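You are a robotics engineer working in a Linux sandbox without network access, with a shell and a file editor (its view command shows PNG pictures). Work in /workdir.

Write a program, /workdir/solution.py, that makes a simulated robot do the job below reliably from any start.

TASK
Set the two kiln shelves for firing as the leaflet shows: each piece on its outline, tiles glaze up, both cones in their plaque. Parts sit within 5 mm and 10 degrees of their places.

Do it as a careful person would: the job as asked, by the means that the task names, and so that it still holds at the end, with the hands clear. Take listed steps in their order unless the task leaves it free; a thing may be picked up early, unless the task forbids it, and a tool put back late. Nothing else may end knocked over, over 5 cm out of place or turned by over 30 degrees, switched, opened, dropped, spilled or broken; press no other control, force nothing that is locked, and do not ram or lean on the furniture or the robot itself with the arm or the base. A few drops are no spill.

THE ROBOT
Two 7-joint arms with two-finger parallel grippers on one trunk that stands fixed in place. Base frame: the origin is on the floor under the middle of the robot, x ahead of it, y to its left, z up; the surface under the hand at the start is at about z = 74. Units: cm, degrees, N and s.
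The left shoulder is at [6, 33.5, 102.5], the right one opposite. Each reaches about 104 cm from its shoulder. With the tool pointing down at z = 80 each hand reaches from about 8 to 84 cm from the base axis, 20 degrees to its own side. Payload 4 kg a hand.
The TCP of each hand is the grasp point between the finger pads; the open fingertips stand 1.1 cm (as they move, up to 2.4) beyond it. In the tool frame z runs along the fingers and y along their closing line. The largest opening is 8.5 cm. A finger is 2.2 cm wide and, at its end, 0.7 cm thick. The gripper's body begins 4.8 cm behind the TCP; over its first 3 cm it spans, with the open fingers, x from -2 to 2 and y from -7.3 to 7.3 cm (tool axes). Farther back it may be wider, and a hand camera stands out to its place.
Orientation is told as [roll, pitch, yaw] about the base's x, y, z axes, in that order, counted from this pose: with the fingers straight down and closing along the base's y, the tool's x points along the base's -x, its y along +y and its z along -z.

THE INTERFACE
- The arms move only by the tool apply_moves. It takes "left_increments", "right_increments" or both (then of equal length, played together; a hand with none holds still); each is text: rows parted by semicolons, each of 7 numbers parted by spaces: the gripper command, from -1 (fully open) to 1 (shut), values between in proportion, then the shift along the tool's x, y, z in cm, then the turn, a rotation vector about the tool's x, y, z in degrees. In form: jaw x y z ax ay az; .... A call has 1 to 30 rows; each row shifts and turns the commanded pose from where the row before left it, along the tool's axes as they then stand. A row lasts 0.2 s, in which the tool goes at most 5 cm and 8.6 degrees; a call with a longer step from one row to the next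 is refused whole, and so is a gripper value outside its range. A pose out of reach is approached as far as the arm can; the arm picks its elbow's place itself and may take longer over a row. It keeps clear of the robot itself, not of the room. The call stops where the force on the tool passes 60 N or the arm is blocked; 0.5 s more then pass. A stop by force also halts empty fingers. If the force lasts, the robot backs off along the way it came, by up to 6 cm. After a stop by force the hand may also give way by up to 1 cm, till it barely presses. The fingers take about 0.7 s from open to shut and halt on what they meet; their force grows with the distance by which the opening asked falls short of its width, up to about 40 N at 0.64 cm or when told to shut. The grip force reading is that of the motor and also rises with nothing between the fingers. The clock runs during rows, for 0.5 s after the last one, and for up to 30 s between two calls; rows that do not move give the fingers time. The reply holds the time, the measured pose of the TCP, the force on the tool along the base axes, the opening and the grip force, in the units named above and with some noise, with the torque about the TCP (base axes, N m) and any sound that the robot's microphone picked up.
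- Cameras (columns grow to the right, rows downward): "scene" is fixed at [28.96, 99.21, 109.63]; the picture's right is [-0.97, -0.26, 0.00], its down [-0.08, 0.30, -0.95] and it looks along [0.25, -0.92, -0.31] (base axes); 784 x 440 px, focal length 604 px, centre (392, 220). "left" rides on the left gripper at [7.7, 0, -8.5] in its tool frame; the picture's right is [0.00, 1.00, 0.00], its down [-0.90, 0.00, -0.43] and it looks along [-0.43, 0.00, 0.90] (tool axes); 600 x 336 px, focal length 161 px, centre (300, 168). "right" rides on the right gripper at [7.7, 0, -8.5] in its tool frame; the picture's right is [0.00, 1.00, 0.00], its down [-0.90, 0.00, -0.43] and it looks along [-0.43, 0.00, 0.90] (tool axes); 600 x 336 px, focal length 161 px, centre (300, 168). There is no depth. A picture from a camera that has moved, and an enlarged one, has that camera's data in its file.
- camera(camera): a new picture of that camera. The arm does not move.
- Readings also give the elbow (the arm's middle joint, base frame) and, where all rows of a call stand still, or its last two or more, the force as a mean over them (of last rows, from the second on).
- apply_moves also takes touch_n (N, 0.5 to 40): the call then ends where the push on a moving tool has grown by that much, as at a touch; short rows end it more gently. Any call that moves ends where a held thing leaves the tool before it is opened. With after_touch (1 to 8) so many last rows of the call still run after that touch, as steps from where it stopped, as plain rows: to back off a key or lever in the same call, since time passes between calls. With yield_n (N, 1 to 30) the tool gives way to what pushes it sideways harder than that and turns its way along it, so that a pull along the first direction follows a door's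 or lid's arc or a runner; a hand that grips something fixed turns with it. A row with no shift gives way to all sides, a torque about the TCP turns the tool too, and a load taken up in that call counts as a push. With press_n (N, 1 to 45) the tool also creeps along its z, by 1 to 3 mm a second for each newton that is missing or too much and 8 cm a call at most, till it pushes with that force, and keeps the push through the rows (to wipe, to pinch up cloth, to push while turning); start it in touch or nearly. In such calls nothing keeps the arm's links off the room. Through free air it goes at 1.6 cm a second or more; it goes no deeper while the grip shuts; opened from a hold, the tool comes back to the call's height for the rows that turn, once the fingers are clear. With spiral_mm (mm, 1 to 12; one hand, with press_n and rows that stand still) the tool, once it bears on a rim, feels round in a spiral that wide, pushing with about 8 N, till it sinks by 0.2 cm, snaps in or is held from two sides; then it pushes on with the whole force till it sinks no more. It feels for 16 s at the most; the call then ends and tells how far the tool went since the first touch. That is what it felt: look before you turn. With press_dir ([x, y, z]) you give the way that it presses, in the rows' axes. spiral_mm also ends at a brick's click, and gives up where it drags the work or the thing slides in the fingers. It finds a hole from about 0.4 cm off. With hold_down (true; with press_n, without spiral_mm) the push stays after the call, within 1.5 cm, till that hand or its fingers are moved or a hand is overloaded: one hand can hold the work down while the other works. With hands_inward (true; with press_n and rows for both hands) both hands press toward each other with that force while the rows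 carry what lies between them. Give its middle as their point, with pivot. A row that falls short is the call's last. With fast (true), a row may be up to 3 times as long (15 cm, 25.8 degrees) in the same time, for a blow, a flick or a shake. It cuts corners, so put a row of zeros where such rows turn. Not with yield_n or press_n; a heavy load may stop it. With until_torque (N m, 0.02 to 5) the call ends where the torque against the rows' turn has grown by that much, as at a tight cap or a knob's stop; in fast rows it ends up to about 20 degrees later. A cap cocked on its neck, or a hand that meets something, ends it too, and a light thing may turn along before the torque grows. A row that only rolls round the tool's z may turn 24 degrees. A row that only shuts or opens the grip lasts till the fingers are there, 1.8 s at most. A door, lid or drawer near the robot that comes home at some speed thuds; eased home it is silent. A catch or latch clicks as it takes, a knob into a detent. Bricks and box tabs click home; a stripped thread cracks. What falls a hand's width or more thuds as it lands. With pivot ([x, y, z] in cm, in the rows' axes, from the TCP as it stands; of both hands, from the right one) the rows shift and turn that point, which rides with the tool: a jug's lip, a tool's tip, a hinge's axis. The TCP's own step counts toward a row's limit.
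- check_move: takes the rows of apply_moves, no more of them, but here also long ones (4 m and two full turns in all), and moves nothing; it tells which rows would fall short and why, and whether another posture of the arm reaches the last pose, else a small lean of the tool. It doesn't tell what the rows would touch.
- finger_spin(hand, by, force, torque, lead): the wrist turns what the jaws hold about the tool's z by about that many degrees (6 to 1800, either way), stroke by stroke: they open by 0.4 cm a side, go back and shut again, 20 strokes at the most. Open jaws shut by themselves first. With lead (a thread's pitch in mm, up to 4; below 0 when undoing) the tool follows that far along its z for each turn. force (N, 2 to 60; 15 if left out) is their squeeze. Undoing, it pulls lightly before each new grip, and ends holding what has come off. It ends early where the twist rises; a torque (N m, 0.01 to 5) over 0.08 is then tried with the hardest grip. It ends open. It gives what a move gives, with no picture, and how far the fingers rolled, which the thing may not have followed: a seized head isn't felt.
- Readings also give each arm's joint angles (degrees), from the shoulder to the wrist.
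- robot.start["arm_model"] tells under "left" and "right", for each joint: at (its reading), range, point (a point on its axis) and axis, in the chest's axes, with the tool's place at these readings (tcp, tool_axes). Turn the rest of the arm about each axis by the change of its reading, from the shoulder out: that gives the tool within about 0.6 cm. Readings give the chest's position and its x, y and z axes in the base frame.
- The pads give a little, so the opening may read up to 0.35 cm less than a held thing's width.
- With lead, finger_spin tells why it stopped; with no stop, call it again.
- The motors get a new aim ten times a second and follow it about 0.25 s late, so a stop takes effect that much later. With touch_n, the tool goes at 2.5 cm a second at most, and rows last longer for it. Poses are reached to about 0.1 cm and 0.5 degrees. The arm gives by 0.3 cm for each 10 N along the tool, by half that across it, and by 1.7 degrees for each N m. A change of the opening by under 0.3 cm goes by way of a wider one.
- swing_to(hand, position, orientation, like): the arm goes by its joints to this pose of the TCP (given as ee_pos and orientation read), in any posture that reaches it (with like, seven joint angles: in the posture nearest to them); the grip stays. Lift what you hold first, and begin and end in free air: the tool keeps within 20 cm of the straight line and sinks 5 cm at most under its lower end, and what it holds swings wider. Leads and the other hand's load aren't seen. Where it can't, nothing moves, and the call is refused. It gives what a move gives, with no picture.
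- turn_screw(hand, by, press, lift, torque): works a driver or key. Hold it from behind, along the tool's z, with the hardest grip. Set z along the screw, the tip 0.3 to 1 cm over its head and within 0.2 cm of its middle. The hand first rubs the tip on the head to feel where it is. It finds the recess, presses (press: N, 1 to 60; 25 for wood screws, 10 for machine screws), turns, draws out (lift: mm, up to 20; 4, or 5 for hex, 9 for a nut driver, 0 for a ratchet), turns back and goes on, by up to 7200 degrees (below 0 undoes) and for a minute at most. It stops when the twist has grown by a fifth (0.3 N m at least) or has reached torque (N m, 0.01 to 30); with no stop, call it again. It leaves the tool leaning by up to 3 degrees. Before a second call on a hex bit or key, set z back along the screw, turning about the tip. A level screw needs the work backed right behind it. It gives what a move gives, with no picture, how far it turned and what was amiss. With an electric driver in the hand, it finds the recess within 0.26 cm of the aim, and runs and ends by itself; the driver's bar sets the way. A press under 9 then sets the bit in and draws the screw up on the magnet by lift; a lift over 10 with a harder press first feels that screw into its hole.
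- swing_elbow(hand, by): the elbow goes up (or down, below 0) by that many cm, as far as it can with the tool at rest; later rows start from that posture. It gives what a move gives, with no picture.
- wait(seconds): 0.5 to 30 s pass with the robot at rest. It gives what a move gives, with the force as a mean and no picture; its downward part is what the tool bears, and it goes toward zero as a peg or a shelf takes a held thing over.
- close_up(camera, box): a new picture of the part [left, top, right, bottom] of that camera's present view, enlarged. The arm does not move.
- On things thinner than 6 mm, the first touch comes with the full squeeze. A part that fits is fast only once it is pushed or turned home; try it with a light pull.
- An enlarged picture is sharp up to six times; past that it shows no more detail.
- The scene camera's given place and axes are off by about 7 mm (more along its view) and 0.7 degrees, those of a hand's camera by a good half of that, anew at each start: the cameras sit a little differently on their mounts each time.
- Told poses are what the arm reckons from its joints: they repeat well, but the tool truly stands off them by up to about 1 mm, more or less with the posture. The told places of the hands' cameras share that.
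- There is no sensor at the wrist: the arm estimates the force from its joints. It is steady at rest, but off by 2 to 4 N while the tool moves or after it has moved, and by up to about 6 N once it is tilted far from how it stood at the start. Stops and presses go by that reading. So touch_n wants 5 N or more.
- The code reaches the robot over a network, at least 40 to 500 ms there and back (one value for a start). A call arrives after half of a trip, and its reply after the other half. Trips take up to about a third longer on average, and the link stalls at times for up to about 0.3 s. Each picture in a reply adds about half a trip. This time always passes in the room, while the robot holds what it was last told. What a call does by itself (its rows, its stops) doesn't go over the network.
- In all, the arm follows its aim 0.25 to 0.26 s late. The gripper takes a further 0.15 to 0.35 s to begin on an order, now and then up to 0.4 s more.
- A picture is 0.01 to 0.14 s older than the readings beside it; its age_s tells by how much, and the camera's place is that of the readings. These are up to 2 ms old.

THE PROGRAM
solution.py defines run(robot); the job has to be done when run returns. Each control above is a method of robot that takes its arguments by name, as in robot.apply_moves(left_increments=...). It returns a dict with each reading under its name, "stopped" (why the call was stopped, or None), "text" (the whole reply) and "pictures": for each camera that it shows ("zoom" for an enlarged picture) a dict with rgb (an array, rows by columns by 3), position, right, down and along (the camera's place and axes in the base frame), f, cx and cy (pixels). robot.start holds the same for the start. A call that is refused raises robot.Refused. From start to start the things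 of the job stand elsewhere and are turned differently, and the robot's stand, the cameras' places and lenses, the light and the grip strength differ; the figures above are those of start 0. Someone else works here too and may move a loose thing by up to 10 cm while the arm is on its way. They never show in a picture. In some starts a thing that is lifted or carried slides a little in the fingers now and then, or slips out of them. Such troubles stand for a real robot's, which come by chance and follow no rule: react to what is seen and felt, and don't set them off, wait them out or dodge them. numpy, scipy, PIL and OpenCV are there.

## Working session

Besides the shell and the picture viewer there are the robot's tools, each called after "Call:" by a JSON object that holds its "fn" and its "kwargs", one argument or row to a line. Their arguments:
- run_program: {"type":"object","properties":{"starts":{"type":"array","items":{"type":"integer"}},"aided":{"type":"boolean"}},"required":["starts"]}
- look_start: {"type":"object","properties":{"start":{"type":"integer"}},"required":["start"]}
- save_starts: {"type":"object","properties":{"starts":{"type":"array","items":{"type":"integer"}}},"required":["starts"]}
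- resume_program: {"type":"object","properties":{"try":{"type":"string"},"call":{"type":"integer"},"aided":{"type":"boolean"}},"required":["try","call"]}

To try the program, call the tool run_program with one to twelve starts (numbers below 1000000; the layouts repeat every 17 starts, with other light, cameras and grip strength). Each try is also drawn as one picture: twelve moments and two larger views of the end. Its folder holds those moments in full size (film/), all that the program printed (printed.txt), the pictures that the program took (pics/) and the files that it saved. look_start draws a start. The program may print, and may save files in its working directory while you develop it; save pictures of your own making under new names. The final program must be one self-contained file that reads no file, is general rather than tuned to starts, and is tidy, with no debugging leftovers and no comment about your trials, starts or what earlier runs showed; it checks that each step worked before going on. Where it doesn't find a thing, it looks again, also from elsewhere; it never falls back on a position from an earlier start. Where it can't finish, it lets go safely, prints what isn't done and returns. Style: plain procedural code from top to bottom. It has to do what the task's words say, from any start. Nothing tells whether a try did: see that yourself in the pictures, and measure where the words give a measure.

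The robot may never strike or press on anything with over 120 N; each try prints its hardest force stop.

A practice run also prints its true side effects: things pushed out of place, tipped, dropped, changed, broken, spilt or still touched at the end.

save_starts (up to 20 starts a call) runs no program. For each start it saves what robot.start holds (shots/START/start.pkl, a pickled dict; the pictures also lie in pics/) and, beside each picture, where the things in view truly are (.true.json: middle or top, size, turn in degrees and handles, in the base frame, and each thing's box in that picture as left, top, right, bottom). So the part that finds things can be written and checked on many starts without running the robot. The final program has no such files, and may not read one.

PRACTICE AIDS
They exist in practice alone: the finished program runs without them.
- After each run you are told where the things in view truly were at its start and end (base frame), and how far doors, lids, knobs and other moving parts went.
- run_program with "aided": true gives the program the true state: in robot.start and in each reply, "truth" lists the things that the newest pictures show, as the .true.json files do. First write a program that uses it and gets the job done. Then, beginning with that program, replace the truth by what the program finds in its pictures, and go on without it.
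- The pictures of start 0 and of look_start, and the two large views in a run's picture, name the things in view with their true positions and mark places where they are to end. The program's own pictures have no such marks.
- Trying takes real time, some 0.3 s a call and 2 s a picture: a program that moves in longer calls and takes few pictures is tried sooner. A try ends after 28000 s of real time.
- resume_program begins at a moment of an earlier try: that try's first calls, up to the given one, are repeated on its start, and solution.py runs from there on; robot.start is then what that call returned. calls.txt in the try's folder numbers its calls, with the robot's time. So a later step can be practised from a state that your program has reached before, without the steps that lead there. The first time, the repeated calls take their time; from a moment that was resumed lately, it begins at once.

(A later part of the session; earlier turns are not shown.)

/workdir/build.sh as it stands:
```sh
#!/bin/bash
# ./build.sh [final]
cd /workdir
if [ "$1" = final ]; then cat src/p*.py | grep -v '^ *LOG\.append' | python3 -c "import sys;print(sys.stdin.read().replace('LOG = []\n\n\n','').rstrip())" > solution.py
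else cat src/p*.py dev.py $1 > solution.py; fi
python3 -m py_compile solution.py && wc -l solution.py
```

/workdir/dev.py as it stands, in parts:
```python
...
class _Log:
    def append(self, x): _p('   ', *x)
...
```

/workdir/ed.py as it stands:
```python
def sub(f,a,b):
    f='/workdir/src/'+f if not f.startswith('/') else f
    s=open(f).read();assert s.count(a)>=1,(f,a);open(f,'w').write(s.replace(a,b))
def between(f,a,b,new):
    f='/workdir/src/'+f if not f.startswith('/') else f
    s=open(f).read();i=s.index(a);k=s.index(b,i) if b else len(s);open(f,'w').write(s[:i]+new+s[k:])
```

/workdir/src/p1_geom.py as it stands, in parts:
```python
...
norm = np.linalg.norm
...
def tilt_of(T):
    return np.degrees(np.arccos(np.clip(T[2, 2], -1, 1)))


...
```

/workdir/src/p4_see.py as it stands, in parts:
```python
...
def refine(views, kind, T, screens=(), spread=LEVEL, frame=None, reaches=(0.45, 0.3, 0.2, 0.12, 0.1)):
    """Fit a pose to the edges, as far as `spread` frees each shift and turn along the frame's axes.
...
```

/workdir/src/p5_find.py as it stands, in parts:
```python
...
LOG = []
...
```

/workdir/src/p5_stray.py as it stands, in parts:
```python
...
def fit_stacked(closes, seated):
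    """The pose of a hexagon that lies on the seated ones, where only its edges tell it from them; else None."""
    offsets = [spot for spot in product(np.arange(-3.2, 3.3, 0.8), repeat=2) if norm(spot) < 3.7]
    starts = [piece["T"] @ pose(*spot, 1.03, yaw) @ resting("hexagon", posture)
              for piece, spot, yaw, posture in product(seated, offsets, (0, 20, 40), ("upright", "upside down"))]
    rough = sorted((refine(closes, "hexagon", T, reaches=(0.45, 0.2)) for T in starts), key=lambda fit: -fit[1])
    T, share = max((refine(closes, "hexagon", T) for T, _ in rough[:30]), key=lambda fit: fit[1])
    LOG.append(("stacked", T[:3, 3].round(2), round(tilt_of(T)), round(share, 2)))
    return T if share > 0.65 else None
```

```bash
cd /workdir && cat src/p7_pieces.py && cat x6.py
```

```text
# ---------------------------------------------------------------- looking over the table

def survey_views(robot, shift):
    """Pictures of the whole table, from places that differ by the shift."""
    for hand, side in SIDE.items():
        for x, y, z, pitch in ((44, 13, 24, 5), (63, 13, 21, 38), (66, 42, 21, 38), (44, 42, 24, 5)):
            take_turn(robot, hand)
            goal = tool_pose(x + shift / 2, side * (y - shift), TABLE["z"] + z - shift / 3, 3 * shift * side, pitch)
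            travel(robot, hand, goal, FULL_GAP) if THINGS else go(robot, hand, goal)
            yield look(robot, hand)


def view_pose(hand, target, distance, turn, pitch):
    """The tool pose from which the camera, turned that far from outward, has the target well in view."""
    T = tool_pose(0, 0, 0, bearing(target - shoulder(hand)) + turn, pitch)
    return moved(T, target - carry(T @ ARMS[hand]["camera"], [0, -0.2 * distance, distance]))


def nearer_hand(point):
    return min(SIDE, key=lambda hand: norm(point - shoulder(hand)))


def watch(robot, hand, point, distance=21, turn=0):
    """Bring the camera over that point, as nearly so turned as the arm and the room allow."""
    goals = [(view_pose(hand, point, distance + farther, turn + aside, pitch),
              abs(aside) / 10 + abs(pitch - 12) / 8 + farther)
             for aside, pitch, farther in product((0, 45, -45, 90, -90), (0, 12, 25, 40), (0, 6))]
    goal = min(goals, key=lambda g: g[1] + way_cost(hand, [g[0], g[0]], FULL_GAP))[0]
    take_turn(robot, hand)
    return travel(robot, hand, goal, FULL_GAP)


def calibrate(robot, hand):
    """Learn how the camera sits on the hand, from views of the nearest shelf from several sides."""
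    shelf = min(shelves(), key=lambda s: norm(s["T"][:3, 3] - shoulder(hand)))
    take_turn(robot, hand)
    views = []
    for turn, pitch, distance in ((-95, 12, 24), (0, 20, 29), (0, 0, 18), (95, 12, 22)):
        goal = view_pose(hand, shelf["T"][:3, 3] + 2 * UP, distance, turn, pitch)
        if strain(hand, goal) < np.inf and travel(robot, hand, goal, FULL_GAP):
            views.append(look_closely(robot, hand, shelf["solids"]))
    return len(views) > 2 and fit_mount(views, shelf)


def survey(robot):
    """Find the shelves, the leaflet and the pieces, and calibrate both cameras."""
    for shift in (0, 8, -8):
        views = [sort_colours(view) for view in survey_views(robot, shift)]
        forget(*THINGS)
        for kind, T in (("bottom shelf", find_shelf(views, "bottom shelf", TABLE["z"])),
                        ("leaflet", find_leaflet(views)),
                        ("upper shelf", find_shelf(views, "upper shelf", TABLE["z"] + STAND_HEIGHT))):
            if T is not None:
                remember(kind, T)
        if len(THINGS) == 3 and all(calibrate(robot, hand) for hand in ("left", "right")):
            TABLE["z"] = the("bottom shelf")["T"][2, 3]
            set_pose(the("leaflet"), refine(views, "leaflet", the("leaflet")["T"], reaches=(1.2, 0.8, 0.5, 0.3))[0])
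            remember("wall", pose(*the("leaflet")["T"][:3, 3]))
            remember("stand", moved(the("upper shelf")["T"], -STAND_HEIGHT * UP))
            for view in views:
                study(view)
            return True
    return False


def look_around(robot, spot, width):
    """Whole and enlarged pictures of a spot, from three sides."""
    hand, views, closes = nearer_hand(spot), [], []
    for side in (90, 180, 270):
        watch(robot, hand, spot + 9 * heading(bearing(spot - shoulder(hand)) + side))
        views.append(sort_colours(look(robot, hand)))
        closes.append(look_closely(robot, hand, [solid(rect(width, width, 0) + spot, spot + UP)]))
    return views, closes


def examine(robot, kind, spot):
    """If a piece of this kind lies at the spot, any way up, remember it and tell so."""
    found = fit_stray(*look_around(robot, spot, 14), kind, spot)
    if found:
        T, flat = found
        middle = middle_of(kind, T)
        forget(*(t for t in THINGS if t["kind"] in PIECES and norm(middle_of(t["kind"], t["T"]) - middle) < 0.9))
        forget(*[t for t in all_of(kind) if t["lost"]][:1])
        remember(kind, T, range=21, astray=not flat or tilt_of(T) > 1)
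    return bool(found)


def search(robot, kinds, shift):
    """Look over the table again until one more piece of these kinds is known."""
    def count():
        return sum(not piece["lost"] for kind in kinds for piece in all_of(kind))

    known = count()
    for view in survey_views(robot, shift):
        study(view)
        if count() > known or any(examine(robot, kind, spot) for kind in filter(missing, kinds)
                                  for spot in stray_spots(view, kind)[:2]):
            return
    seated = [piece for piece in all_of("hexagon") if piece["seat"] is not None]
    if "hexagon" in kinds and missing("hexagon") and seated:
        T = fit_stacked(look_around(robot, np.mean([piece["T"][:3, 3] for piece in seated], axis=0), 20)[1], seated)
        if T is not None:
            remember("hexagon", T, range=21, astray=True)


def recover(robot, kind, near):
    """Find a piece that has fallen or been pushed to somewhere near this point."""
    hand = nearer_hand(near)
    watch(robot, hand, near, 27)
    view = sort_colours(look(robot, hand))
    doubt_pieces(view)
    any(examine(robot, kind, spot) for spot in sorted(stray_spots(view, kind)[:3], key=lambda spot: norm(spot - near)))
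    study(view)
    if missing(kind):
        search(robot, [kind], 0)


def find_again(robot, shelf):
    """Find a shelf that may have been moved, from up to three sides."""
    kind, before, hand, views = shelf["kind"], shelf["T"], nearer_hand(shelf["T"][:3, 3]), []
    for turn, distance in ((0, 34), (60, 30), (-60, 30)):
        watch(robot, hand, before[:3, 3], distance, turn)
        views.append(sort_colours(look(robot, hand)))
        for T in (fit_shelf(views, kind, before, screens_for(shelf)), find_shelf(views, kind, before[2, 3])):
            if T is not None:
                set_pose_with_load(shelf, min(all_turns(kind, T), key=lambda P: apart(P, before)[1]))
                study(views[-1])
                shelf["lost"] = False
                return True
    return False


def shelves_in_place(robot):
    return all(find_again(robot, shelf) for shelf in shelves() if shelf["lost"])


# ---------------------------------------------------------------- picking and putting

def loose(kind):
    return [piece for piece in all_of(kind) if piece["seat"] is None and not piece["lost"] and not piece["astray"]]


def seat_poses(kind, seat):
    """The poses in which a piece sits right on that seat. The second cone leans the way of the first."""
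    T = the(SEATS[kind][0])["T"] @ SEATS[kind][1][seat]
    if kind != "cone":
        return all_turns(kind, T)
    first = [cone for cone in all_of(kind) if cone["seat"] not in (None, seat) and not cone["lost"]]
    return [P for P in (T, T @ pose(yaw=180)) if all(P[:3, 0] @ cone["T"][:3, 0] > 0 for cone in first)]


def sits(piece, seat, distance, angle):
    errors = [apart(piece["T"], T) for T in seat_poses(piece["kind"], seat)]
    return any(e[0] < distance and e[1] < angle for e in errors)


def holding(hand, grip):
    return -0.6 < ARMS[hand]["gap"] - grip["width"] < 0.4


def rise(robot, hand, by=HOVER):
    T = moved(ARMS[hand]["aim"], by * UP)
    return go(robot, hand, T, T)


def let_go(robot, hand, grip):
    ARMS[hand]["load"] = []
    set_gap(robot, hand, grip["width"] + RELEASE)
    rise(robot, hand)


def confirm(robot, hand, piece):
    """Look at a piece under the hand. Gives it, measured anew, or one like it that lies there; else None."""
    kind, spot = piece["kind"], piece["T"]
    view = study(look(robot, hand))
    there = [p for p in all_of(kind) if not p["lost"] and np.all(np.abs(p["T"] - spot)[:3, 3] < (1.7, 1.7, 0.5))]
    if there:
        close = look_closely(robot, hand, there[0]["solids"])
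        if kind == "cone" and not there[0]["astray"]:
            fits = [refine([close], kind, there[0]["T"] @ pose(yaw=yaw), screens_for(there[0]))
                    for yaw in (0, 90, 180, 270)]
            LOG.append(("cone turns", [round(f[1], 2) for f in fits]))
            set_pose(there[0], max(fits, key=lambda fit: fit[1])[0])
        if measure(close, there[0]) or measure(view, there[0]):
            return there[0], view
    forget(*there, piece)
    return None, view


def pick(robot, plan, goals):
    """Look at the piece from close above and take it. Gives the plan by which it is held, or None."""
    for _ in range(4):
        hand = plan["hand"]
        take_turn(robot, hand)
        hover = moved(plan["piece"]["T"] @ plan["grip"]["G"], HOVER * UP)
        if not travel(robot, hand, hover, plan["grip"]["width"] + 1.4):
            return None
        piece = confirm(robot, hand, plan["piece"])[0]
        plan = piece and plan_move(piece, goals)
        if not plan or plan["blockers"] or any(shelf["lost"] for shelf in shelves()):
            return None
        grip = plan["grip"]
        target = piece["T"] @ grip["G"]
        if plan["hand"] == hand and np.all(apart(moved(target, HOVER * UP), hover) < (1.5, 12)):
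            break
    else:
        return None
    arm = ARMS[hand]
    arm["asked"] = grip["width"] + plan["opening"]
    over = moved(target, HOVER * UP)
    go(robot, hand, over, over, moved(target, 1.5 * UP), target, target, touch_n=10)
    if apart(arm["at"], target)[0] < 0.35:
        set_gap(robot, hand, grip["width"] - 1.2)
        if holding(hand, grip):
            forget(piece)
            arm["load"] = placed(inv(grip["G"]), FORMS[piece["kind"]]["solids"])
            return plan
    print(f"The {piece['kind']} was not where the fingers closed; looking again.")
    let_go(robot, hand, grip)
    forget(piece)
    recover(robot, piece["kind"], piece["T"][:3, 3])
    return None


def pose_in_hand(view, kind, G):
    """Where the held piece really is, given how it was last held; None if it is not seen in the fingers."""
    tips = ARMS[view["hand"]]["at"] @ pose(z=2)
    expected = ARMS[view["hand"]]["at"] @ inv(G)

    def fit(x, z, turn, spread):
        slid = tips @ pose(x - 0.6 * z, 0, z, pitch=turn) @ inv(tips) @ expected
        T, share = refine([view], kind, slid, spread=spread, frame=tips, reaches=(0.25, 0.2, 0.12, 0.1))
        return T, share, share + closeness(view, kind, T) - apart(T, expected) @ [0.08, 0.012]

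    T, share, score = fit(0, 0, 0, (0.4, 0.15, 0.05, 0.2, 0.3, 0.5))
    if score < 1.7:
        starts = [*product((0, 0.35, -0.35, 0.7, -0.7, 1.1), (0, 0.5, 1), (0, 5, -5, 14, -14))]
        if kind == "prop":
            starts += [(0.6 * z + x, z, turn) for x, z, turn in product((0, 0.4, -0.4), (1.4, 2, 2.6), (0, 8, -8))]
        slides = [fit(x, z, turn, (0.8, 0.15, 0.08, 0.3, 0.5 + abs(turn), 0.5)) for x, z, turn in starts]
        T, share, _ = max([(T, share, score + 0.25), *slides], key=lambda fit: fit[2])
        LOG.append(("gain", round(max(s[2] for s in slides) - score, 2)))
    LOG.append(("in hand " + kind, untwist(inv(tips) @ T @ inv(expected) @ tips).round(2), round(share, 2), round(score, 2)))
    return T if share > (0.7 if kind == "prop" else 0.4) else None


def line_up(robot, hand, kind, G, support, seat):
    """Steer the held piece to just over its seat, a pose on the support. Gives how it is held, or None."""
    arm, fine = ARMS[hand], support["kind"] == "plaque"
    for _ in range(5):
        close = look_closely(robot, hand, placed(arm["at"], arm["load"]) + support["solids"] * fine)
        T = pose_in_hand(close, kind, G)
        if T is None:
            return None
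        if not fine:
            # The fingers centre a piece as they let go of it, and a small shift along them is half noise.
            x, y, _ = (T - arm["at"] @ inv(G))[:3, 3] @ arm["at"][:3, :3]
            T = moved(T, -arm["at"][:3, :3] @ [np.clip(x / 2, -0.1, 0.1), y, 0])
        G = inv(T) @ arm["at"]
        arm["load"] = placed(inv(G), FORMS[kind]["solids"])
        held = placed(arm["at"], arm["load"])
        if support["solids"] and not measure(close if fine else look(robot, hand), support, held):
            support["lost"] = True
            return None
        over = moved(support["T"] @ seat @ G, APPROACH * UP)
        if np.all(apart(over, arm["at"]) < (0.4, 4)):
            return G
        if not go(robot, hand, over, over):
            return None


def lower(robot, hand, target):
    """Lower the held piece gently, making good on the way what the arm is off. Tells how much too high it stops."""
    arm = ARMS[hand]
    if go(robot, hand, *[moved(target, 1.2 * UP)] * 2):
        arm["aim"] = arm["at"]
        go(robot, hand, *(moved(target, height * UP) for height in (1.1, 0.5, 0.2, 0, 0)), touch_n=8)
    LOG.append(("lowered to", (ARMS[hand]["at"][:3, 3] - target[:3, 3]).round(2)))
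    return arm["at"][2, 3] - target[2, 3]


def put(robot, plan, support=None):
    """Carry the held piece to its goal and set it down. Gives the piece, if it was let go there."""
    hand, kind, grip, G = plan["hand"], plan["piece"]["kind"], plan["grip"], plan["grip"]["G"]
    support = support or {"kind": "table", "T": np.eye(4), "solids": []}
    seat = inv(support["T"]) @ plan["goal"]
    for _ in range(3):
        arrived = travel(robot, hand, moved(support["T"] @ seat @ G, APPROACH * UP))
        G = line_up(robot, hand, kind, G, support, seat) if arrived and holding(hand, grip) else None
        if G is None or not holding(hand, grip):
            break
        if lower(robot, hand, support["T"] @ seat @ G) < 0.55:
            piece = remember(kind, support["T"] @ seat, range=np.inf, astray=tilt_of(seat) > 5)
            let_go(robot, hand, grip)
            return piece
    set_aside_held(robot, hand, grip, plan["piece"])


def set_aside_held(robot, hand, grip, piece):
    """Put what the hand holds down on the bare table, the way up that it lay; if it has slipped out, look for it."""
    arm, kind, G = ARMS[hand], piece["kind"], grip["G"]
    goals = [(T, cost + put_cost(hand, piece, T, grip)) for T, cost in [*free_spots(piece), (piece["T"], 15)]]
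    for goal, _ in sorted(goals, key=lambda goal: goal[1])[:6]:
        if not holding(hand, grip) or travel(robot, hand, moved(goal @ G, 2 * APPROACH * UP)):
            break
    near = arm["at"][:3, 3]
    if holding(hand, grip):
        drop = levels(placed(arm["at"], arm["load"]))[0] - floor_at(near)
        go(robot, hand, moved(arm["aim"], -drop * UP), pace=0.2, touch_n=8)
    else:
        print(f"The {kind} slipped out of the fingers; looking for it.")
        near = (near + piece["T"][:3, 3]) / 2
    let_go(robot, hand, grip)
    recover(robot, kind, np.r_[near[:2], TABLE["z"]])


def hand_over(robot, plan):
    """Pass the held piece to the other hand, which takes it from its upper side and sets it on the table."""
    giver, taker, given, taken, piece = (plan[key] for key in ("hand", "taker", "grip", "taken", "piece"))
    kind, G = piece["kind"], None
    if travel(robot, giver, meeting(giver, given, taken) @ given["G"]) and holding(giver, given):
        T = pose_in_hand(look_closely(robot, giver, placed(ARMS[giver]["at"], ARMS[giver]["load"])), kind, given["G"])
        G = None if T is None else T @ taken["G"]
    if G is not None:
        lift_elbow(robot, taker)
        before = G @ pose(z=-HOVER)
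        if travel(robot, taker, moved(before, [0, 8 * SIDE[taker], 0]), taken["width"] + 1) \
                and go(robot, taker, before, before) and go(robot, taker, G, G, touch_n=8):
            set_gap(robot, taker, taken["width"] - 1.2)
        if holding(taker, taken):
            ARMS[taker]["load"], ARMS[giver]["load"] = placed(inv(taken["G"]), FORMS[kind]["solids"]), []
            giver, taker, given, taken = taker, giver, taken, given
            piece = {**piece, "T": pose(*middle_of(kind, piece["T"])[:2], TABLE["z"] + 1)}
        set_gap(robot, taker, taken["width"] + 1)
        back = ARMS[taker]["aim"] @ pose(z=-HOVER)
        go(robot, taker, back, moved(back, [0, 8 * SIDE[taker], 0]), pace=0.5)
        park(robot, taker)
    set_aside_held(robot, giver, given, piece)


def tow(robot, piece, hand):
    """Look at the piece, set the fingers down on it or round it, and draw it along the table."""
    watch(robot, hand, piece["T"][:3, 3])
    piece = confirm(robot, hand, piece)[0]
    plan = piece and plan_tow(piece)
    if not plan or plan["blockers"]:
        return
    hand, start, pull = plan["hand"], plan["start"], plan["pull"]
    arm = ARMS[hand]
    take_turn(robot, hand)
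    if travel(robot, hand, moved(start, HOVER * UP), plan["gap"]) and go(robot, hand, start, start, touch_n=10):
        if plan["shut"]:
            set_gap(robot, hand, plan["shut"])
            go(robot, hand, moved(start, pull), touch_n=15)
            set_gap(robot, hand, plan["gap"])
        else:
            go(robot, hand, moved(start, -1.2 * UP), pace=0.1, touch_n=6)
            # The press builds up before the hand moves off.
            lengths = 0, 0, 0, 0, 0.3, 0.6, 1, 1.5, norm(pull)
            stops = [moved(arm["aim"], length * pull / norm(pull)) for length in lengths]
            go(robot, hand, *stops, pace=0.25, press_n=5, press_dir=(-start[2, :3]).tolist())
            arm["aim"] = arm["at"]
    rise(robot, hand)
    forget(piece)
    recover(robot, piece["kind"], plan["end"][:3, 3])


def clear_way(robot, plan, depth=0):
    blocker = plan["blockers"][0]
    return depth < 3 and shift_aside(robot, blocker, free_spots(blocker, plan["sites"]), depth + 1)


def shift_aside(robot, piece, goals, depth=0):
    """Move a loose piece to one of these goals on the table, or else tow it. Tells whether anything was tried."""
    plan = plan_move(piece, goals)
    if not plan or plan["blockers"]:
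        plan = min(filter(None, (plan, plan_tow(piece))), key=lambda p: (len(p["blockers"]), p["cost"]), default=None)
    if not plan:
        return False
    if plan["blockers"]:
        return clear_way(robot, plan, depth)
    if "pull" in plan:
        tow(robot, piece, plan["hand"])
        return True
    plan = pick(robot, plan, goals)
    if plan and "taker" in plan:
        hand_over(robot, plan)
    elif plan:
        piece = put(robot, plan)
        if piece:
            confirm(robot, plan["hand"], piece)
    return True


def relay(robot, piece, goals):
    """Bring a piece that no hand can take straight to its seat to a spot from where one can."""
    ways = [(hand, grip["G"], grip["cost"] + put_cost(hand, piece, goal, grip))
            for grip, hand, (goal, _) in product(grips(piece["kind"], "upright"), SIDE, goals) if grip["cost"] < 3]
    spots = [(T, cost + min(arm_cost(hand, T @ G) + onward for hand, G, onward in ways))
             for T, cost in free_spots(piece)]
    spots = [(T, cost) for T, cost in spots if cost < np.inf]
    return bool(spots) and shift_aside(robot, piece, spots)


def set_right(robot, piece):
    """Put a fallen piece back on its feet, or else where that can be done. Tells whether anything was tried."""
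    goals = free_spots(piece, posture="upright")
    plan = plan_move(piece, goals)
    if not plan or plan["blockers"]:
        goals = [(T, cost + min(grip_cost(piece, T), 60)) for T, cost in free_spots(piece)]
    return shift_aside(robot, piece, goals)


def check_seat(robot, hand, piece, seat):
    """Measure a piece against what it lies on, and give it the seat if it sits right."""
    piece, view = confirm(robot, hand, piece)
    if piece and measure(view, the(SEATS[piece["kind"]][0])):
        LOG.append(("seat", piece["kind"], seat, np.min([apart(piece["T"], T) for T in seat_poses(piece["kind"], seat)], axis=0).round(2)))
        tries = CHECKS[piece["kind"], seat] = CHECKS.get((piece["kind"], seat), 0) + 1
        if sits(piece, seat, min(0.27 + 0.04 * tries, 0.4), min(4 + tries, 7.5)):
            piece["seat"] = seat
        else:
            unseat(piece)
    if piece:
        piece["checked"] = True


def review(robot, piece, seat):
    """Go and see whether this piece sits right on that seat."""
    hand = nearer_hand(piece["T"][:3, 3])
    watch(robot, hand, piece["T"][:3, 3])
    check_seat(robot, hand, piece, seat)


def plan_seat(kind, seat):
    """The goals of a seat, the pieces that may go there, and the best plan for it."""
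    goals = [(T, 0) for T in seat_poses(kind, seat)]
    pieces = [p for p in loose(kind) if apart(p["T"], goals[0][0])[0] < 3] or loose(kind)
    return goals, pieces, best_plan(pieces, goals)


def fill_seat(robot, kind, seat):
    """One attempt at getting a piece onto this seat. Tells whether there was anything to try."""
    goals, pieces, plan = plan_seat(kind, seat)
    if sits(pieces[0], seat, 0.6, 10) and not pieces[0]["checked"]:
        review(robot, pieces[0], seat)
        return True
    if not plan:
        return any(relay(robot, piece, goals) for piece in pieces)
    if plan["blockers"]:
        return clear_way(robot, plan)
    plan = pick(robot, plan, goals)
    piece = plan and put(robot, plan, the(SEATS[kind][0]))
    if piece:
        check_seat(robot, plan["hand"], piece, seat)
    return True


def awkward(kind):
    """Whether the next piece of this kind cannot go straight to its seat."""
    plan = loose(kind) and empty_seats([kind]) and plan_seat(*empty_seats([kind])[0])[2]
    return not plan or bool(plan["blockers"])


def fill_next(robot, kinds):
    """One attempt at one of the empty seats of these kinds. Tells whether there was anything to try."""
    return any(loose(kind) and fill_seat(robot, kind, seat) for kind, seat in empty_seats(sorted(kinds, key=awkward)))


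def inspect(robot, shelf, kinds):
    """Look at a shelf from two sides. What does not sit right on it any more loses its seat."""
    hand, views = nearer_hand(shelf["T"][:3, 3]), []
    for turn in (-45, 45):
        watch(robot, hand, shelf["T"][:3, 3] + 3 * UP, 25, turn)
        study(look(robot, hand))
        views.append(look_closely(robot, hand, shelf["solids"] + solids_of(t for t in THINGS if t["kind"] in kinds)))
    set_pose_with_load(shelf, refine_finely(views, shelf["kind"], shelf["T"], screens_for(shelf))[0])
    for piece, seat in [(p, p["seat"]) for kind in kinds for p in all_of(kind) if p["seat"] is not None]:
        T, share = refine_finely(views, piece["kind"], piece["T"], screens_for(piece))
        set_pose(piece, T)
        LOG.append(("inspect", piece["kind"], seat, round(share, 2), piece["lost"], np.min([apart(T, P) for P in seat_poses(piece["kind"], seat)], axis=0).round(2)))
        least_share, distance = (0.4, 0.4) if piece["inspected"] else (0.65, 0.3)
        piece["inspected"] = True
        if share < least_share or piece["lost"] or not sits(piece, seat, distance, 7.5):
            unseat(piece)



_K = int(os.getcwd().split('start')[-1])
_put0 = put
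_TODO = {2, 4, 6, 7} if _K % 2 else {1, 3, 5, 7}
def put(robot, plan, support=None):
    seated = [p for p in all_of('hexagon') if p['seat'] is not None]
    if support and plan['piece']['kind'] == 'hexagon' and len(seated) in _TODO:
        _TODO.discard(len(seated))
        hand, grip = plan['hand'], plan['grip']
        c = np.mean([p['T'][:3, 3] for p in seated], axis=0); p = seated[_RNG.integers(len(seated))]['T'][:3, 3]
        spot = p + _RNG.random() * 0.7 * (c - p) + np.r_[_RNG.normal(0, 1.0, 2), 0]
        T = moved(plan['goal'] @ pose(yaw=_RNG.uniform(-25, 25)), spot - plan['goal'][:3, 3] + 2.6 * UP)
        travel(robot, hand, T @ grip['G']); set_gap(robot, hand, grip['width'] + 1.5); set_gap(robot, hand, grip['width'] - 1.2)
        _p('DROPPED at', spot.round(1), 'seated', len(seated))
        set_aside_held(robot, hand, grip, plan['piece'])
        _p('RESULT astray', [middle_of('hexagon', p['T']).round(2).tolist() for p in THINGS if p['astray']], 'missing', missing('hexagon'))
        tr = pickle.load(open(sorted(f for f in os.listdir('.') if f.startswith('tr'))[-1], 'rb'))
        for t in (tr if isinstance(tr, list) else sum(tr.values(), [])):
            if 'hex' in t['name'] and t['centre'][2] > 76.9: _p('   TRUE', t['centre'], t.get('tilt'))
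        return None
    return _put0(robot, plan, support)
def _run(robot):
    take_readings(robot.start)
    for hand, arm in ARMS.items():
        arm["aim"] = arm["at"]; arm["first view"] = make_view(hand, robot.start["pictures"][hand])
    done = survey(robot) and load_shelf(robot, "bottom shelf", [["hexagon"]])
    for hand in SIDE: park(robot, hand)
    print('DONE', done)
```

```bash
cd /workdir && cat t21.py; python3 - <<'E'
from ed import *
sub('p5_stray.py','''    LOG.append(("stacked", T[:3, 3].round(2), round(tilt_of(T)), round(share, 2)))
    return T if share > 0.65 else None
''','''    below = min(seated, key=lambda piece: norm(piece["T"][:2, 3] - T[:2, 3]))
    seen_below = refine(closes, "hexagon", below["T"], reaches=(0.12, 0.1))[1]
    LOG.append(("stacked", T[:3, 3].round(2), round(tilt_of(T)), round(share, 2), round(seen_below, 2)))
    return T if share > 0.65 and seen_below < 0.6 else None
''')
E
./build.sh x6.py
```

```text
from offl import *
import sys
def gain(closes,T,seated):
    below=min(seated,key=lambda p:norm((p['T']-T)[:2,3]))
    a=refine(closes,'hexagon',below['T'],reaches=(.12,.1))[1];b=refine(closes,'hexagon',below['T'],placed(T,FORMS['hexagon']['solids']),reaches=(.12,.1))[1]
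    return round(float(a),2),round(float(b),2)
for d in sys.argv[1:]:
    L=open(d+'/log.txt').read().split('\n');cl=[]
    for i,l in enumerate(L):
        m=re.match(r'(\d+) close_up',l)
        if m: cl.append(int(m.group(1)))
        if 'stacked' in l:
            closes=[state(d,n) for n in cl[-3:]];seated=[p for p in all_of('hexagon') if p['seat'] is not None]
            p=np.array(re.findall(r'-?\d+\.\d*',l)[:3],float)
            T,sh=max((refine(closes,'hexagon',pose(*p,y)) for y in range(0,60,10)),key=lambda f:f[1])
            out=[]
            for s in seated:
                if norm(s['T'][:2,3]-p[:2])>6:
                    P,q=max((refine(closes,'hexagon',s['T']@pose(x,y,1.03)@resting('hexagon',po)) for x,y in ((0,0),(.5,0),(-.5,0),(0,.5),(0,-.5)) for po in ('upright','upside down')),key=lambda f:f[1])
                    out.append((round(float(q),2),gain(closes,P,seated)))
            print(d[5:],cl[-1],'true',round(sh,2),gain(closes,T,seated),'phantoms',out)
2148 solution.py
```

Call:
{"fn": "run_program", "kwargs": {
  "starts": [0,1,2,3,4,5,6,7],
  "aided": true
}}

```text
start 0: the program ran to its end; ended at 706 s after 445 calls; force stops 0; side effects: none; picture: runs/041_start0/film.png
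truly, at the start (base frame, cm): bottom shelf middle [58.0, -14.5, 75.1], turned -89.0 degrees; upper shelf middle [49.9, 23.0, 78.2], turned -67.0 degrees; small hexagon middle [40.5, -23.6, 74.5], turned -2.0 degrees; small hexagon middle [69.3, -55.6, 74.5], turned 91.0 degrees; small hexagon middle [75.9, -27.3, 74.5], turned -124.0 degrees; small hexagon middle [45.8, -35.8, 74.5], turned -137.0 degrees; small hexagon middle [44.0, -45.9, 74.5], turned 149.0 degrees; small hexagon middle [60.3, -41.5, 74.5], turned 56.0 degrees; small hexagon middle [70.8, -46.4, 74.5], turned 178.0 degrees; small hexagon middle [87.4, -44.4, 74.5], turned 101.0 degrees; shelf prop middle [68.7, -37.6, 76.5], turned 119.0 degrees; shelf prop middle [75.1, -0.7, 76.5], turned -137.0 degrees; shelf prop middle [74.5, -17.0, 76.5], turned -29.0 degrees; shelf prop middle [70.5, 6.8, 76.5], turned -159.0 degrees; small oblong middle [75.1, 46.4, 74.5], turned 95.0 degrees; short liner middle [80.7, 36.8, 74.5], turned -92.0 degrees
truly, at the end (base frame, cm): bottom shelf middle [58.0, -14.5, 75.1], turned -89.0 degrees; upper shelf middle [49.9, 23.0, 78.2], turned -67.0 degrees; small hexagon middle [57.9, -8.7, 76.7], turned 91.0 degrees; small hexagon middle [51.4, -20.4, 76.7], turned 151.0 degrees; small hexagon middle [64.5, -8.7, 76.7], turned -89.0 degrees; small hexagon middle [54.7, -14.6, 76.7], turned -89.0 degrees; small hexagon middle [58.1, -20.4, 76.7], turned -30.0 degrees; small hexagon middle [61.3, -14.5, 76.7], turned 91.0 degrees; small hexagon middle [51.2, -8.8, 76.7], turned 151.0 degrees; small hexagon middle [64.7, -20.2, 76.7], turned 31.0 degrees; shelf prop middle [68.7, -37.6, 76.5], turned 119.0 degrees; shelf prop middle [74.5, -17.0, 76.5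], turned -29.0 degrees; shelf prop middle [70.5, 6.8, 76.5], turned -159.0 degrees; small oblong middle [75.1, 46.4, 74.5], turned 95.0 degrees; short liner middle [80.7, 36.8, 74.5], turned -92.0 degrees; witness cone middle [44.3, 43.3, 77.1], turned -142.0 degrees
The hexagon slipped out of the fingers; looking for it.
The hexagon slipped out of the fingers; looking for it.
The hexagon slipped out of the fingers; looking for it.
The hexagon slipped out of the fingers; looking for it.
DONE True

start 1: the program ran to its end; ended at 720 s after 440 calls; force stops 0; side effects: none; picture: runs/041_start1/film.png
truly, at the start (base frame, cm): bottom shelf middle [53.7, -11.0, 75.1], turned 54.0 degrees; upper shelf middle [51.6, 22.1, 78.2], turned -65.0 degrees; small hexagon middle [51.1, -41.9, 74.5], turned -78.0 degrees; small hexagon middle [59.0, -36.4, 74.5], turned -81.0 degrees; small hexagon middle [68.0, -38.6, 74.5], turned -104.0 degrees; small hexagon middle [35.2, -36.1, 74.5], turned -1.0 degrees; small hexagon middle [44.6, -51.1, 74.5], turned 122.0 degrees; small hexagon middle [62.2, -48.8, 74.5], turned 27.0 degrees; small hexagon middle [82.8, -44.7, 74.5], turned -85.0 degrees; small hexagon middle [79.1, -34.7, 74.5], turned 43.0 degrees; shelf prop middle [76.0, -8.5, 76.5], turned 1.0 degrees; shelf prop middle [85.3, -26.7, 76.5], turned 66.0 degrees; shelf prop middle [69.7, 14.5, 76.5], turned -109.0 degrees; shelf prop middle [70.9, 22.6, 76.5], turned 120.0 degrees; small oblong middle [71.7, 29.7, 74.5], turned 173.0 degrees; short liner middle [74.8, 14.0, 74.5], turned -82.0 degrees
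truly, at the end (base frame, cm): bottom shelf middle [53.7, -11.0, 75.1], turned 54.0 degrees; upper shelf middle [51.6, 22.1, 78.2], turned -65.0 degrees; small hexagon middle [57.1, -6.3, 76.7], turned 54.0 degrees; small hexagon middle [51.1, -9.1, 76.7], turned -6.0 degrees; small hexagon middle [56.5, -13.0, 76.7], turned -126.0 degrees; small hexagon middle [45.0, -11.7, 76.7], turned -66.0 degrees; small hexagon middle [51.8, -2.3, 76.7], turned -66.0 degrees; small hexagon middle [50.4, -15.7, 76.7], turned 114.0 degrees; small hexagon middle [55.8, -19.7, 76.7], turned 174.0 degrees; small hexagon middle [62.6, -10.3, 76.7], turned 54.0 degrees; shelf prop middle [76.0, -8.5, 76.5], turned 1.0 degrees; shelf prop middle [85.3, -26.7, 76.5], turned 66.0 degrees; shelf prop middle [69.7, 14.5, 76.5], turned -109.0 degrees; shelf prop middle [70.9, 22.6, 76.5], turned 120.0 degrees; small oblong middle [71.7, 29.7, 74.5], turned 173.0 degrees; short liner middle [74.8, 14.0, 74.5], turned -82.0 degrees
The hexagon slipped out of the fingers; looking for it.
The hexagon slipped out of the fingers; looking for it.
The hexagon was not where the fingers closed; looking again.
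The hexagon slipped out of the fingers; looking for it.
The hexagon slipped out of the fingers; looking for it.
DONE True

start 2: the program ran to its end; ended at 632 s after 346 calls; force stops 0; side effects: none; picture: runs/041_start2/film.png
truly, at the start (base frame, cm): bottom shelf middle [51.4, -5.8, 75.1], turned 2.0 degrees; upper shelf middle [51.0, 33.6, 78.2], turned -83.0 degrees; small hexagon middle [51.7, -27.2, 74.5], turned 0.0 degrees; small hexagon middle [61.2, -44.5, 74.5], turned -150.0 degrees; small hexagon middle [41.6, -25.5, 74.5], turned -4.0 degrees; small hexagon middle [49.1, -38.9, 74.5], turned -39.0 degrees; small hexagon middle [85.3, -37.4, 74.5], turned 17.0 degrees; small hexagon middle [63.1, -28.4, 74.5], turned -97.0 degrees; small hexagon middle [86.4, -15.4, 74.5], turned -98.0 degrees; small hexagon middle [76.5, -25.6, 74.5], turned -87.0 degrees; shelf prop middle [71.8, 2.3, 76.5], turned -114.0 degrees; shelf prop middle [61.8, 11.8, 76.5], turned 133.0 degrees; shelf prop middle [71.5, -13.8, 76.5], turned 158.0 degrees; shelf prop middle [42.8, 12.5, 76.5], turned 125.0 degrees; small oblong middle [67.0, 22.7, 74.5], turned 126.0 degrees; short liner middle [76.3, 28.6, 74.5], turned -89.0 degrees
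truly, at the end (base frame, cm): bottom shelf middle [51.4, -5.8, 75.1], turned 2.0 degrees; upper shelf middle [51.0, 33.6, 78.2], turned -83.0 degrees; small hexagon middle [51.2, -2.4, 76.7], turned 62.0 degrees; small hexagon middle [56.9, 1.1, 76.7], turned -58.0 degrees; small hexagon middle [57.1, -5.6, 76.7], turned 2.0 degrees; small hexagon middle [45.8, -6.2, 76.7], turned -58.0 degrees; small hexagon middle [45.8, -12.8, 76.7], turned -58.0 degrees; small hexagon middle [51.5, -9.2, 76.7], turned -58.0 degrees; small hexagon middle [45.4, 0.6, 76.7], turned 2.0 degrees; small hexagon middle [57.5, -12.4, 76.7], turned 62.0 degrees; shelf prop middle [71.8, 2.3, 76.5], turned -114.0 degrees; shelf prop middle [61.8, 11.8, 76.5], turned 133.0 degrees; shelf prop middle [71.5, -13.8, 76.5], turned 158.0 degrees; shelf prop middle [42.8, 12.5, 76.5], turned 125.0 degrees; small oblong middle [67.0, 22.7, 74.5], turned 126.0 degrees; short liner middle [76.3, 28.6, 74.5], turned -89.0 degrees
The hexagon slipped out of the fingers; looking for it.
The hexagon slipped out of the fingers; looking for it.
The hexagon slipped out of the fingers; looking for it.
The hexagon slipped out of the fingers; looking for it.
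DONE True

start 3: the program ran to its end; ended at 1577 s after 671 calls; force stops 0; side effects: none; picture: runs/041_start3/film.png
truly, at the start (base frame, cm): bottom shelf middle [43.2, -9.3, 75.1], turned 52.0 degrees; upper shelf middle [52.8, 20.9, 78.2], turned -89.0 degrees; small hexagon middle [56.3, -39.3, 74.5], turned -58.0 degrees; small hexagon middle [71.8, -55.8, 74.5], turned -97.0 degrees; small hexagon middle [91.9, -30.8, 74.5], turned -89.0 degrees; small hexagon middle [49.9, -48.2, 74.5], turned -156.0 degrees; small hexagon middle [42.6, -35.4, 74.5], turned -113.0 degrees; small hexagon middle [66.4, -43.3, 74.5], turned 25.0 degrees; small hexagon middle [72.0, -33.5, 74.5], turned -47.0 degrees; small hexagon middle [87.1, -41.6, 74.5], turned 32.0 degrees; shelf prop middle [67.1, 3.1, 76.5], turned 19.0 degrees; shelf prop middle [65.3, -15.0, 76.5], turned -31.0 degrees; shelf prop middle [65.4, 21.9, 76.5], turned -83.0 degrees; shelf prop middle [65.0, -8.1, 76.5], turned -106.0 degrees; small oblong middle [31.9, 17.0, 74.5], turned 129.0 degrees; short liner middle [70.3, 13.8, 74.5], turned 61.0 degrees
truly, at the end (base frame, cm): bottom shelf middle [43.2, -9.3, 75.1], turned 52.0 degrees; upper shelf middle [52.8, 20.9, 78.2], turned -89.0 degrees; small hexagon middle [40.5, -7.1, 76.7], turned -9.0 degrees; small hexagon middle [52.0, -8.8, 76.7], turned -68.0 degrees; small hexagon middle [34.3, -9.7, 76.7], turned 52.0 degrees; small hexagon middle [39.6, -13.9, 76.7], turned -68.0 degrees; small hexagon middle [45.7, -11.3, 76.7], turned -128.0 degrees; small hexagon middle [41.5, -0.6, 76.7], turned -69.0 degrees; small hexagon middle [46.7, -4.8, 76.7], turned -9.0 degrees; small hexagon middle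 [44.7, -18.0, 76.7], turned 172.0 degrees; shelf prop middle [67.1, 3.1, 76.5], turned 19.0 degrees; shelf prop middle [65.3, -15.0, 76.5], turned -31.0 degrees; shelf prop middle [65.4, 21.9, 76.5], turned -83.0 degrees; shelf prop middle [65.0, -8.1, 76.5], turned -106.0 degrees; small oblong middle [31.9, 17.0, 74.5], turned 129.0 degrees; short liner middle [70.3, 13.8, 74.5], turned 61.0 degrees
The hexagon slipped out of the fingers; looking for it.
The hexagon slipped out of the fingers; looking for it.
The hexagon slipped out of the fingers; looking for it.
The hexagon slipped out of the fingers; looking for it.
DONE True

start 4: the program ran to its end; ended at 1248 s after 628 calls; force stops 0; side effects: none; picture: runs/041_start4/film.png
truly, at the start (base frame, cm): bottom shelf middle [45.9, -15.1, 75.1], turned 127.0 degrees; upper shelf middle [62.6, 16.9, 78.2], turned -89.0 degrees; small hexagon middle [55.7, -42.3, 74.5], turned -113.0 degrees; small hexagon middle [62.1, -51.6, 74.5], turned 59.0 degrees; small hexagon middle [75.1, -47.7, 74.5], turned 34.0 degrees; small hexagon middle [44.4, -41.0, 74.5], turned 114.0 degrees; small hexagon middle [48.8, -53.7, 74.5], turned -8.0 degrees; small hexagon middle [97.1, -27.5, 74.5], turned -139.0 degrees; small hexagon middle [78.8, -31.1, 74.5], turned -4.0 degrees; small hexagon middle [74.3, -57.7, 74.5], turned -155.0 degrees; shelf prop middle [68.7, -30.2, 76.5], turned -145.0 degrees; shelf prop middle [79.4, -20.0, 76.5], turned -42.0 degrees; shelf prop middle [76.0, -1.8, 76.5], turned -159.0 degrees; shelf prop middle [67.1, -22.2, 76.5], turned 174.0 degrees; small oblong middle [68.8, -2.4, 74.5], turned -99.0 degrees; short liner middle [74.3, 13.7, 74.5], turned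 -67.0 degrees
truly, at the end (base frame, cm): bottom shelf middle [45.9, -15.1, 75.1], turned 127.0 degrees; upper shelf middle [62.6, 16.9, 78.2], turned -89.0 degrees; small hexagon middle [48.6, -13.2, 76.7], turned -174.0 degrees; small hexagon middle [49.4, -19.9, 76.7], turned -54.0 degrees; small hexagon middle [37.2, -14.5, 76.7], turned 66.0 degrees; small hexagon middle [43.2, -17.1, 76.7], turned 126.0 degrees; small hexagon middle [42.5, -10.5, 76.7], turned -53.0 degrees; small hexagon middle [54.8, -15.8, 76.7], turned -174.0 degrees; small hexagon middle [47.9, -6.6, 76.7], turned 126.0 degrees; small hexagon middle [44.0, -23.9, 76.7], turned -53.0 degrees; shelf prop middle [68.7, -30.2, 76.5], turned -145.0 degrees; shelf prop middle [79.4, -20.0, 76.5], turned -42.0 degrees; shelf prop middle [76.0, -1.8, 76.5], turned -159.0 degrees; shelf prop middle [67.1, -22.2, 76.5], turned 174.0 degrees; small oblong middle [68.8, -2.4, 74.5], turned -99.0 degrees; short liner middle [74.3, 13.7, 74.5], turned -67.0 degrees
The hexagon was not where the fingers closed; looking again.
The hexagon slipped out of the fingers; looking for it.
The hexagon slipped out of the fingers; looking for it.
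The hexagon slipped out of the fingers; looking for it.
The hexagon slipped out of the fingers; looking for it.
DONE True

start 5: the program ran to its end; ended at 778 s after 409 calls; force stops 0; side effects: none; picture: runs/041_start5/film.png
truly, at the start (base frame, cm): bottom shelf middle [58.3, -20.0, 75.1], turned -90.0 degrees; upper shelf middle [55.5, 12.2, 78.2], turned -90.0 degrees; small hexagon middle [37.4, -26.0, 74.5], turned 104.0 degrees; small hexagon middle [50.0, -51.5, 74.5], turned -137.0 degrees; small hexagon middle [28.9, -47.4, 74.5], turned -103.0 degrees; small hexagon middle [78.0, -33.7, 74.5], turned -95.0 degrees; small hexagon middle [67.4, -61.5, 74.5], turned -172.0 degrees; small hexagon middle [41.0, -41.4, 74.5], turned -173.0 degrees; small hexagon middle [66.8, -41.4, 74.5], turned -164.0 degrees; small hexagon middle [92.5, -35.8, 74.5], turned 156.0 degrees; shelf prop middle [76.3, -12.8, 76.5], turned -108.0 degrees; shelf prop middle [54.9, -42.4, 76.5], turned -5.0 degrees; shelf prop middle [36.0, -4.8, 76.5], turned -141.0 degrees; shelf prop middle [66.7, -0.8, 76.5], turned 69.0 degrees; small oblong middle [72.0, 12.5, 74.5], turned -24.0 degrees; short liner middle [73.5, 26.1, 74.5], turned -87.0 degrees
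truly, at the end (base frame, cm): bottom shelf middle [58.3, -20.0, 75.1], turned -90.0 degrees; upper shelf middle [55.5, 12.2, 78.2], turned -90.0 degrees; small hexagon middle [58.3, -14.1, 76.7], turned -90.0 degrees; small hexagon middle [61.7, -20.0, 76.7], turned -90.0 degrees; small hexagon middle [51.6, -25.8, 76.7], turned -30.0 degrees; small hexagon middle [51.7, -14.1, 76.7], turned 150.0 degrees; small hexagon middle [58.3, -25.7, 76.7], turned -30.0 degrees; small hexagon middle [65.2, -14.1, 76.7], turned -150.0 degrees; small hexagon middle [55.0, -20.0, 76.7], turned -150.0 degrees; small hexagon middle [65.0, -25.8, 76.7], turned 90.0 degrees; shelf prop middle [76.3, -12.8, 76.5], turned -108.0 degrees; shelf prop middle [54.9, -42.4, 76.5], turned -5.0 degrees; shelf prop middle [36.0, -4.8, 76.5], turned -141.0 degrees; shelf prop middle [66.7, -0.8, 76.5], turned 69.0 degrees; small oblong middle [72.0, 12.5, 74.5], turned -24.0 degrees; short liner middle [73.5, 26.1, 74.5], turned -87.0 degrees
The hexagon was not where the fingers closed; looking again.
The hexagon slipped out of the fingers; looking for it.
The hexagon slipped out of the fingers; looking for it.
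The hexagon slipped out of the fingers; looking for it.
The hexagon slipped out of the fingers; looking for it.
DONE True

start 6: the program ran to its end; ended at 495 s after 326 calls; force stops 0; side effects: none; picture: runs/041_start6/film.png
truly, at the start (base frame, cm): bottom shelf middle [58.3, -20.0, 75.1], turned -90.0 degrees; upper shelf middle [56.0, 19.8, 78.2], turned -87.0 degrees; small hexagon middle [39.0, -26.3, 74.5], turned -37.0 degrees; small hexagon middle [64.9, -41.0, 74.5], turned -105.0 degrees; small hexagon middle [39.6, -36.7, 74.5], turned 49.0 degrees; small hexagon middle [53.9, -55.1, 74.5], turned -46.0 degrees; small hexagon middle [39.0, -47.2, 74.5], turned -124.0 degrees; small hexagon middle [79.8, -46.0, 74.5], turned 93.0 degrees; small hexagon middle [88.4, -33.8, 74.5], turned -172.0 degrees; small hexagon middle [74.7, -27.1, 74.5], turned 55.0 degrees; shelf prop middle [70.0, -51.4, 76.5], turned -179.0 degrees; shelf prop middle [74.4, -5.6, 76.5], turned 64.0 degrees; shelf prop middle [54.0, 1.3, 76.5], turned 175.0 degrees; shelf prop middle [71.8, 0.4, 76.5], turned -91.0 degrees; small oblong middle [72.0, 21.1, 74.5], turned 8.0 degrees; short liner middle [74.2, 8.7, 74.5], turned -80.0 degrees
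truly, at the end (base frame, cm): bottom shelf middle [58.3, -20.0, 75.1], turned -90.0 degrees; upper shelf middle [56.0, 19.8, 78.2], turned -87.0 degrees; small hexagon middle [61.7, -20.1, 76.7], turned 30.0 degrees; small hexagon middle [55.1, -20.1, 76.7], turned -90.0 degrees; small hexagon middle [58.5, -25.8, 76.7], turned -150.0 degrees; small hexagon middle [58.3, -14.2, 76.7], turned 90.0 degrees; small hexagon middle [51.6, -14.2, 76.7], turned -150.0 degrees; small hexagon middle [51.7, -25.8, 76.7], turned 150.0 degrees; small hexagon middle [65.2, -25.9, 76.7], turned 90.0 degrees; small hexagon middle [65.1, -14.3, 76.7], turned 90.0 degrees; shelf prop middle [70.0, -51.4, 76.5], turned -179.0 degrees; shelf prop middle [74.4, -5.6, 76.5], turned 64.0 degrees; shelf prop middle [54.0, 1.3, 76.5], turned 175.0 degrees; shelf prop middle [71.8, 0.4, 76.5], turned -91.0 degrees; small oblong middle [72.0, 21.1, 74.5], turned 8.0 degrees; short liner middle [74.2, 8.7, 74.5], turned -80.0 degrees
The hexagon slipped out of the fingers; looking for it.
The hexagon slipped out of the fingers; looking for it.
The hexagon slipped out of the fingers; looking for it.
The hexagon slipped out of the fingers; looking for it.
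DONE True

start 7: the program ran to its end; ended at 801 s after 523 calls; force stops 0; side effects: none; picture: runs/041_start7/film.png
truly, at the start (base frame, cm): bottom shelf middle [46.4, -23.7, 75.1], turned -8.0 degrees; upper shelf middle [57.4, 10.9, 78.2], turned -87.0 degrees; small hexagon middle [41.9, -46.4, 74.5], turned 129.0 degrees; small hexagon middle [54.7, -42.0, 74.5], turned -27.0 degrees; small hexagon middle [86.2, -43.9, 74.5], turned -51.0 degrees; small hexagon middle [66.2, -54.3, 74.5], turned 45.0 degrees; small hexagon middle [50.6, -66.5, 74.5], turned -22.0 degrees; small hexagon middle [83.6, -54.9, 74.5], turned 160.0 degrees; small hexagon middle [75.1, -42.4, 74.5], turned 163.0 degrees; small hexagon middle [56.3, -56.5, 74.5], turned 80.0 degrees; shelf prop middle [66.5, -23.2, 76.5], turned -147.0 degrees; shelf prop middle [74.8, -10.3, 76.5], turned 168.0 degrees; shelf prop middle [66.2, -40.9, 76.5], turned -56.0 degrees; shelf prop middle [45.0, -5.6, 76.5], turned -55.0 degrees; small oblong middle [61.0, -2.5, 74.5], turned -6.0 degrees; short liner middle [84.8, 20.9, 74.5], turned 34.0 degrees
truly, at the end (base frame, cm): bottom shelf middle [46.4, -23.7, 75.1], turned -8.0 degrees; upper shelf middle [57.4, 10.9, 78.2], turned -87.0 degrees; small hexagon middle [46.9, -20.4, 76.7], turned 173.0 degrees; small hexagon middle [46.0, -27.0, 76.7], turned -8.0 degrees; small hexagon middle [53.2, -17.8, 76.7], turned 52.0 degrees; small hexagon middle [52.2, -24.5, 76.7], turned 52.0 degrees; small hexagon middle [39.8, -29.5, 76.7], turned 112.0 degrees; small hexagon middle [51.3, -31.2, 76.7], turned 52.0 degrees; small hexagon middle [41.7, -16.3, 76.7], turned -68.0 degrees; small hexagon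 middle [40.7, -22.9, 76.7], turned 112.0 degrees; shelf prop middle [66.5, -23.2, 76.5], turned -147.0 degrees; shelf prop middle [74.8, -10.3, 76.5], turned 168.0 degrees; shelf prop middle [66.2, -40.9, 76.5], turned -56.0 degrees; shelf prop middle [45.0, -5.6, 76.5], turned -55.0 degrees; small oblong middle [61.0, -2.5, 74.5], turned -6.0 degrees; short liner middle [84.8, 20.9, 74.5], turned 34.0 degrees
The hexagon slipped out of the fingers; looking for it.
The hexagon slipped out of the fingers; looking for it.
The hexagon slipped out of the fingers; looking for it.
The hexagon slipped out of the fingers; looking for it.
DONE True
```

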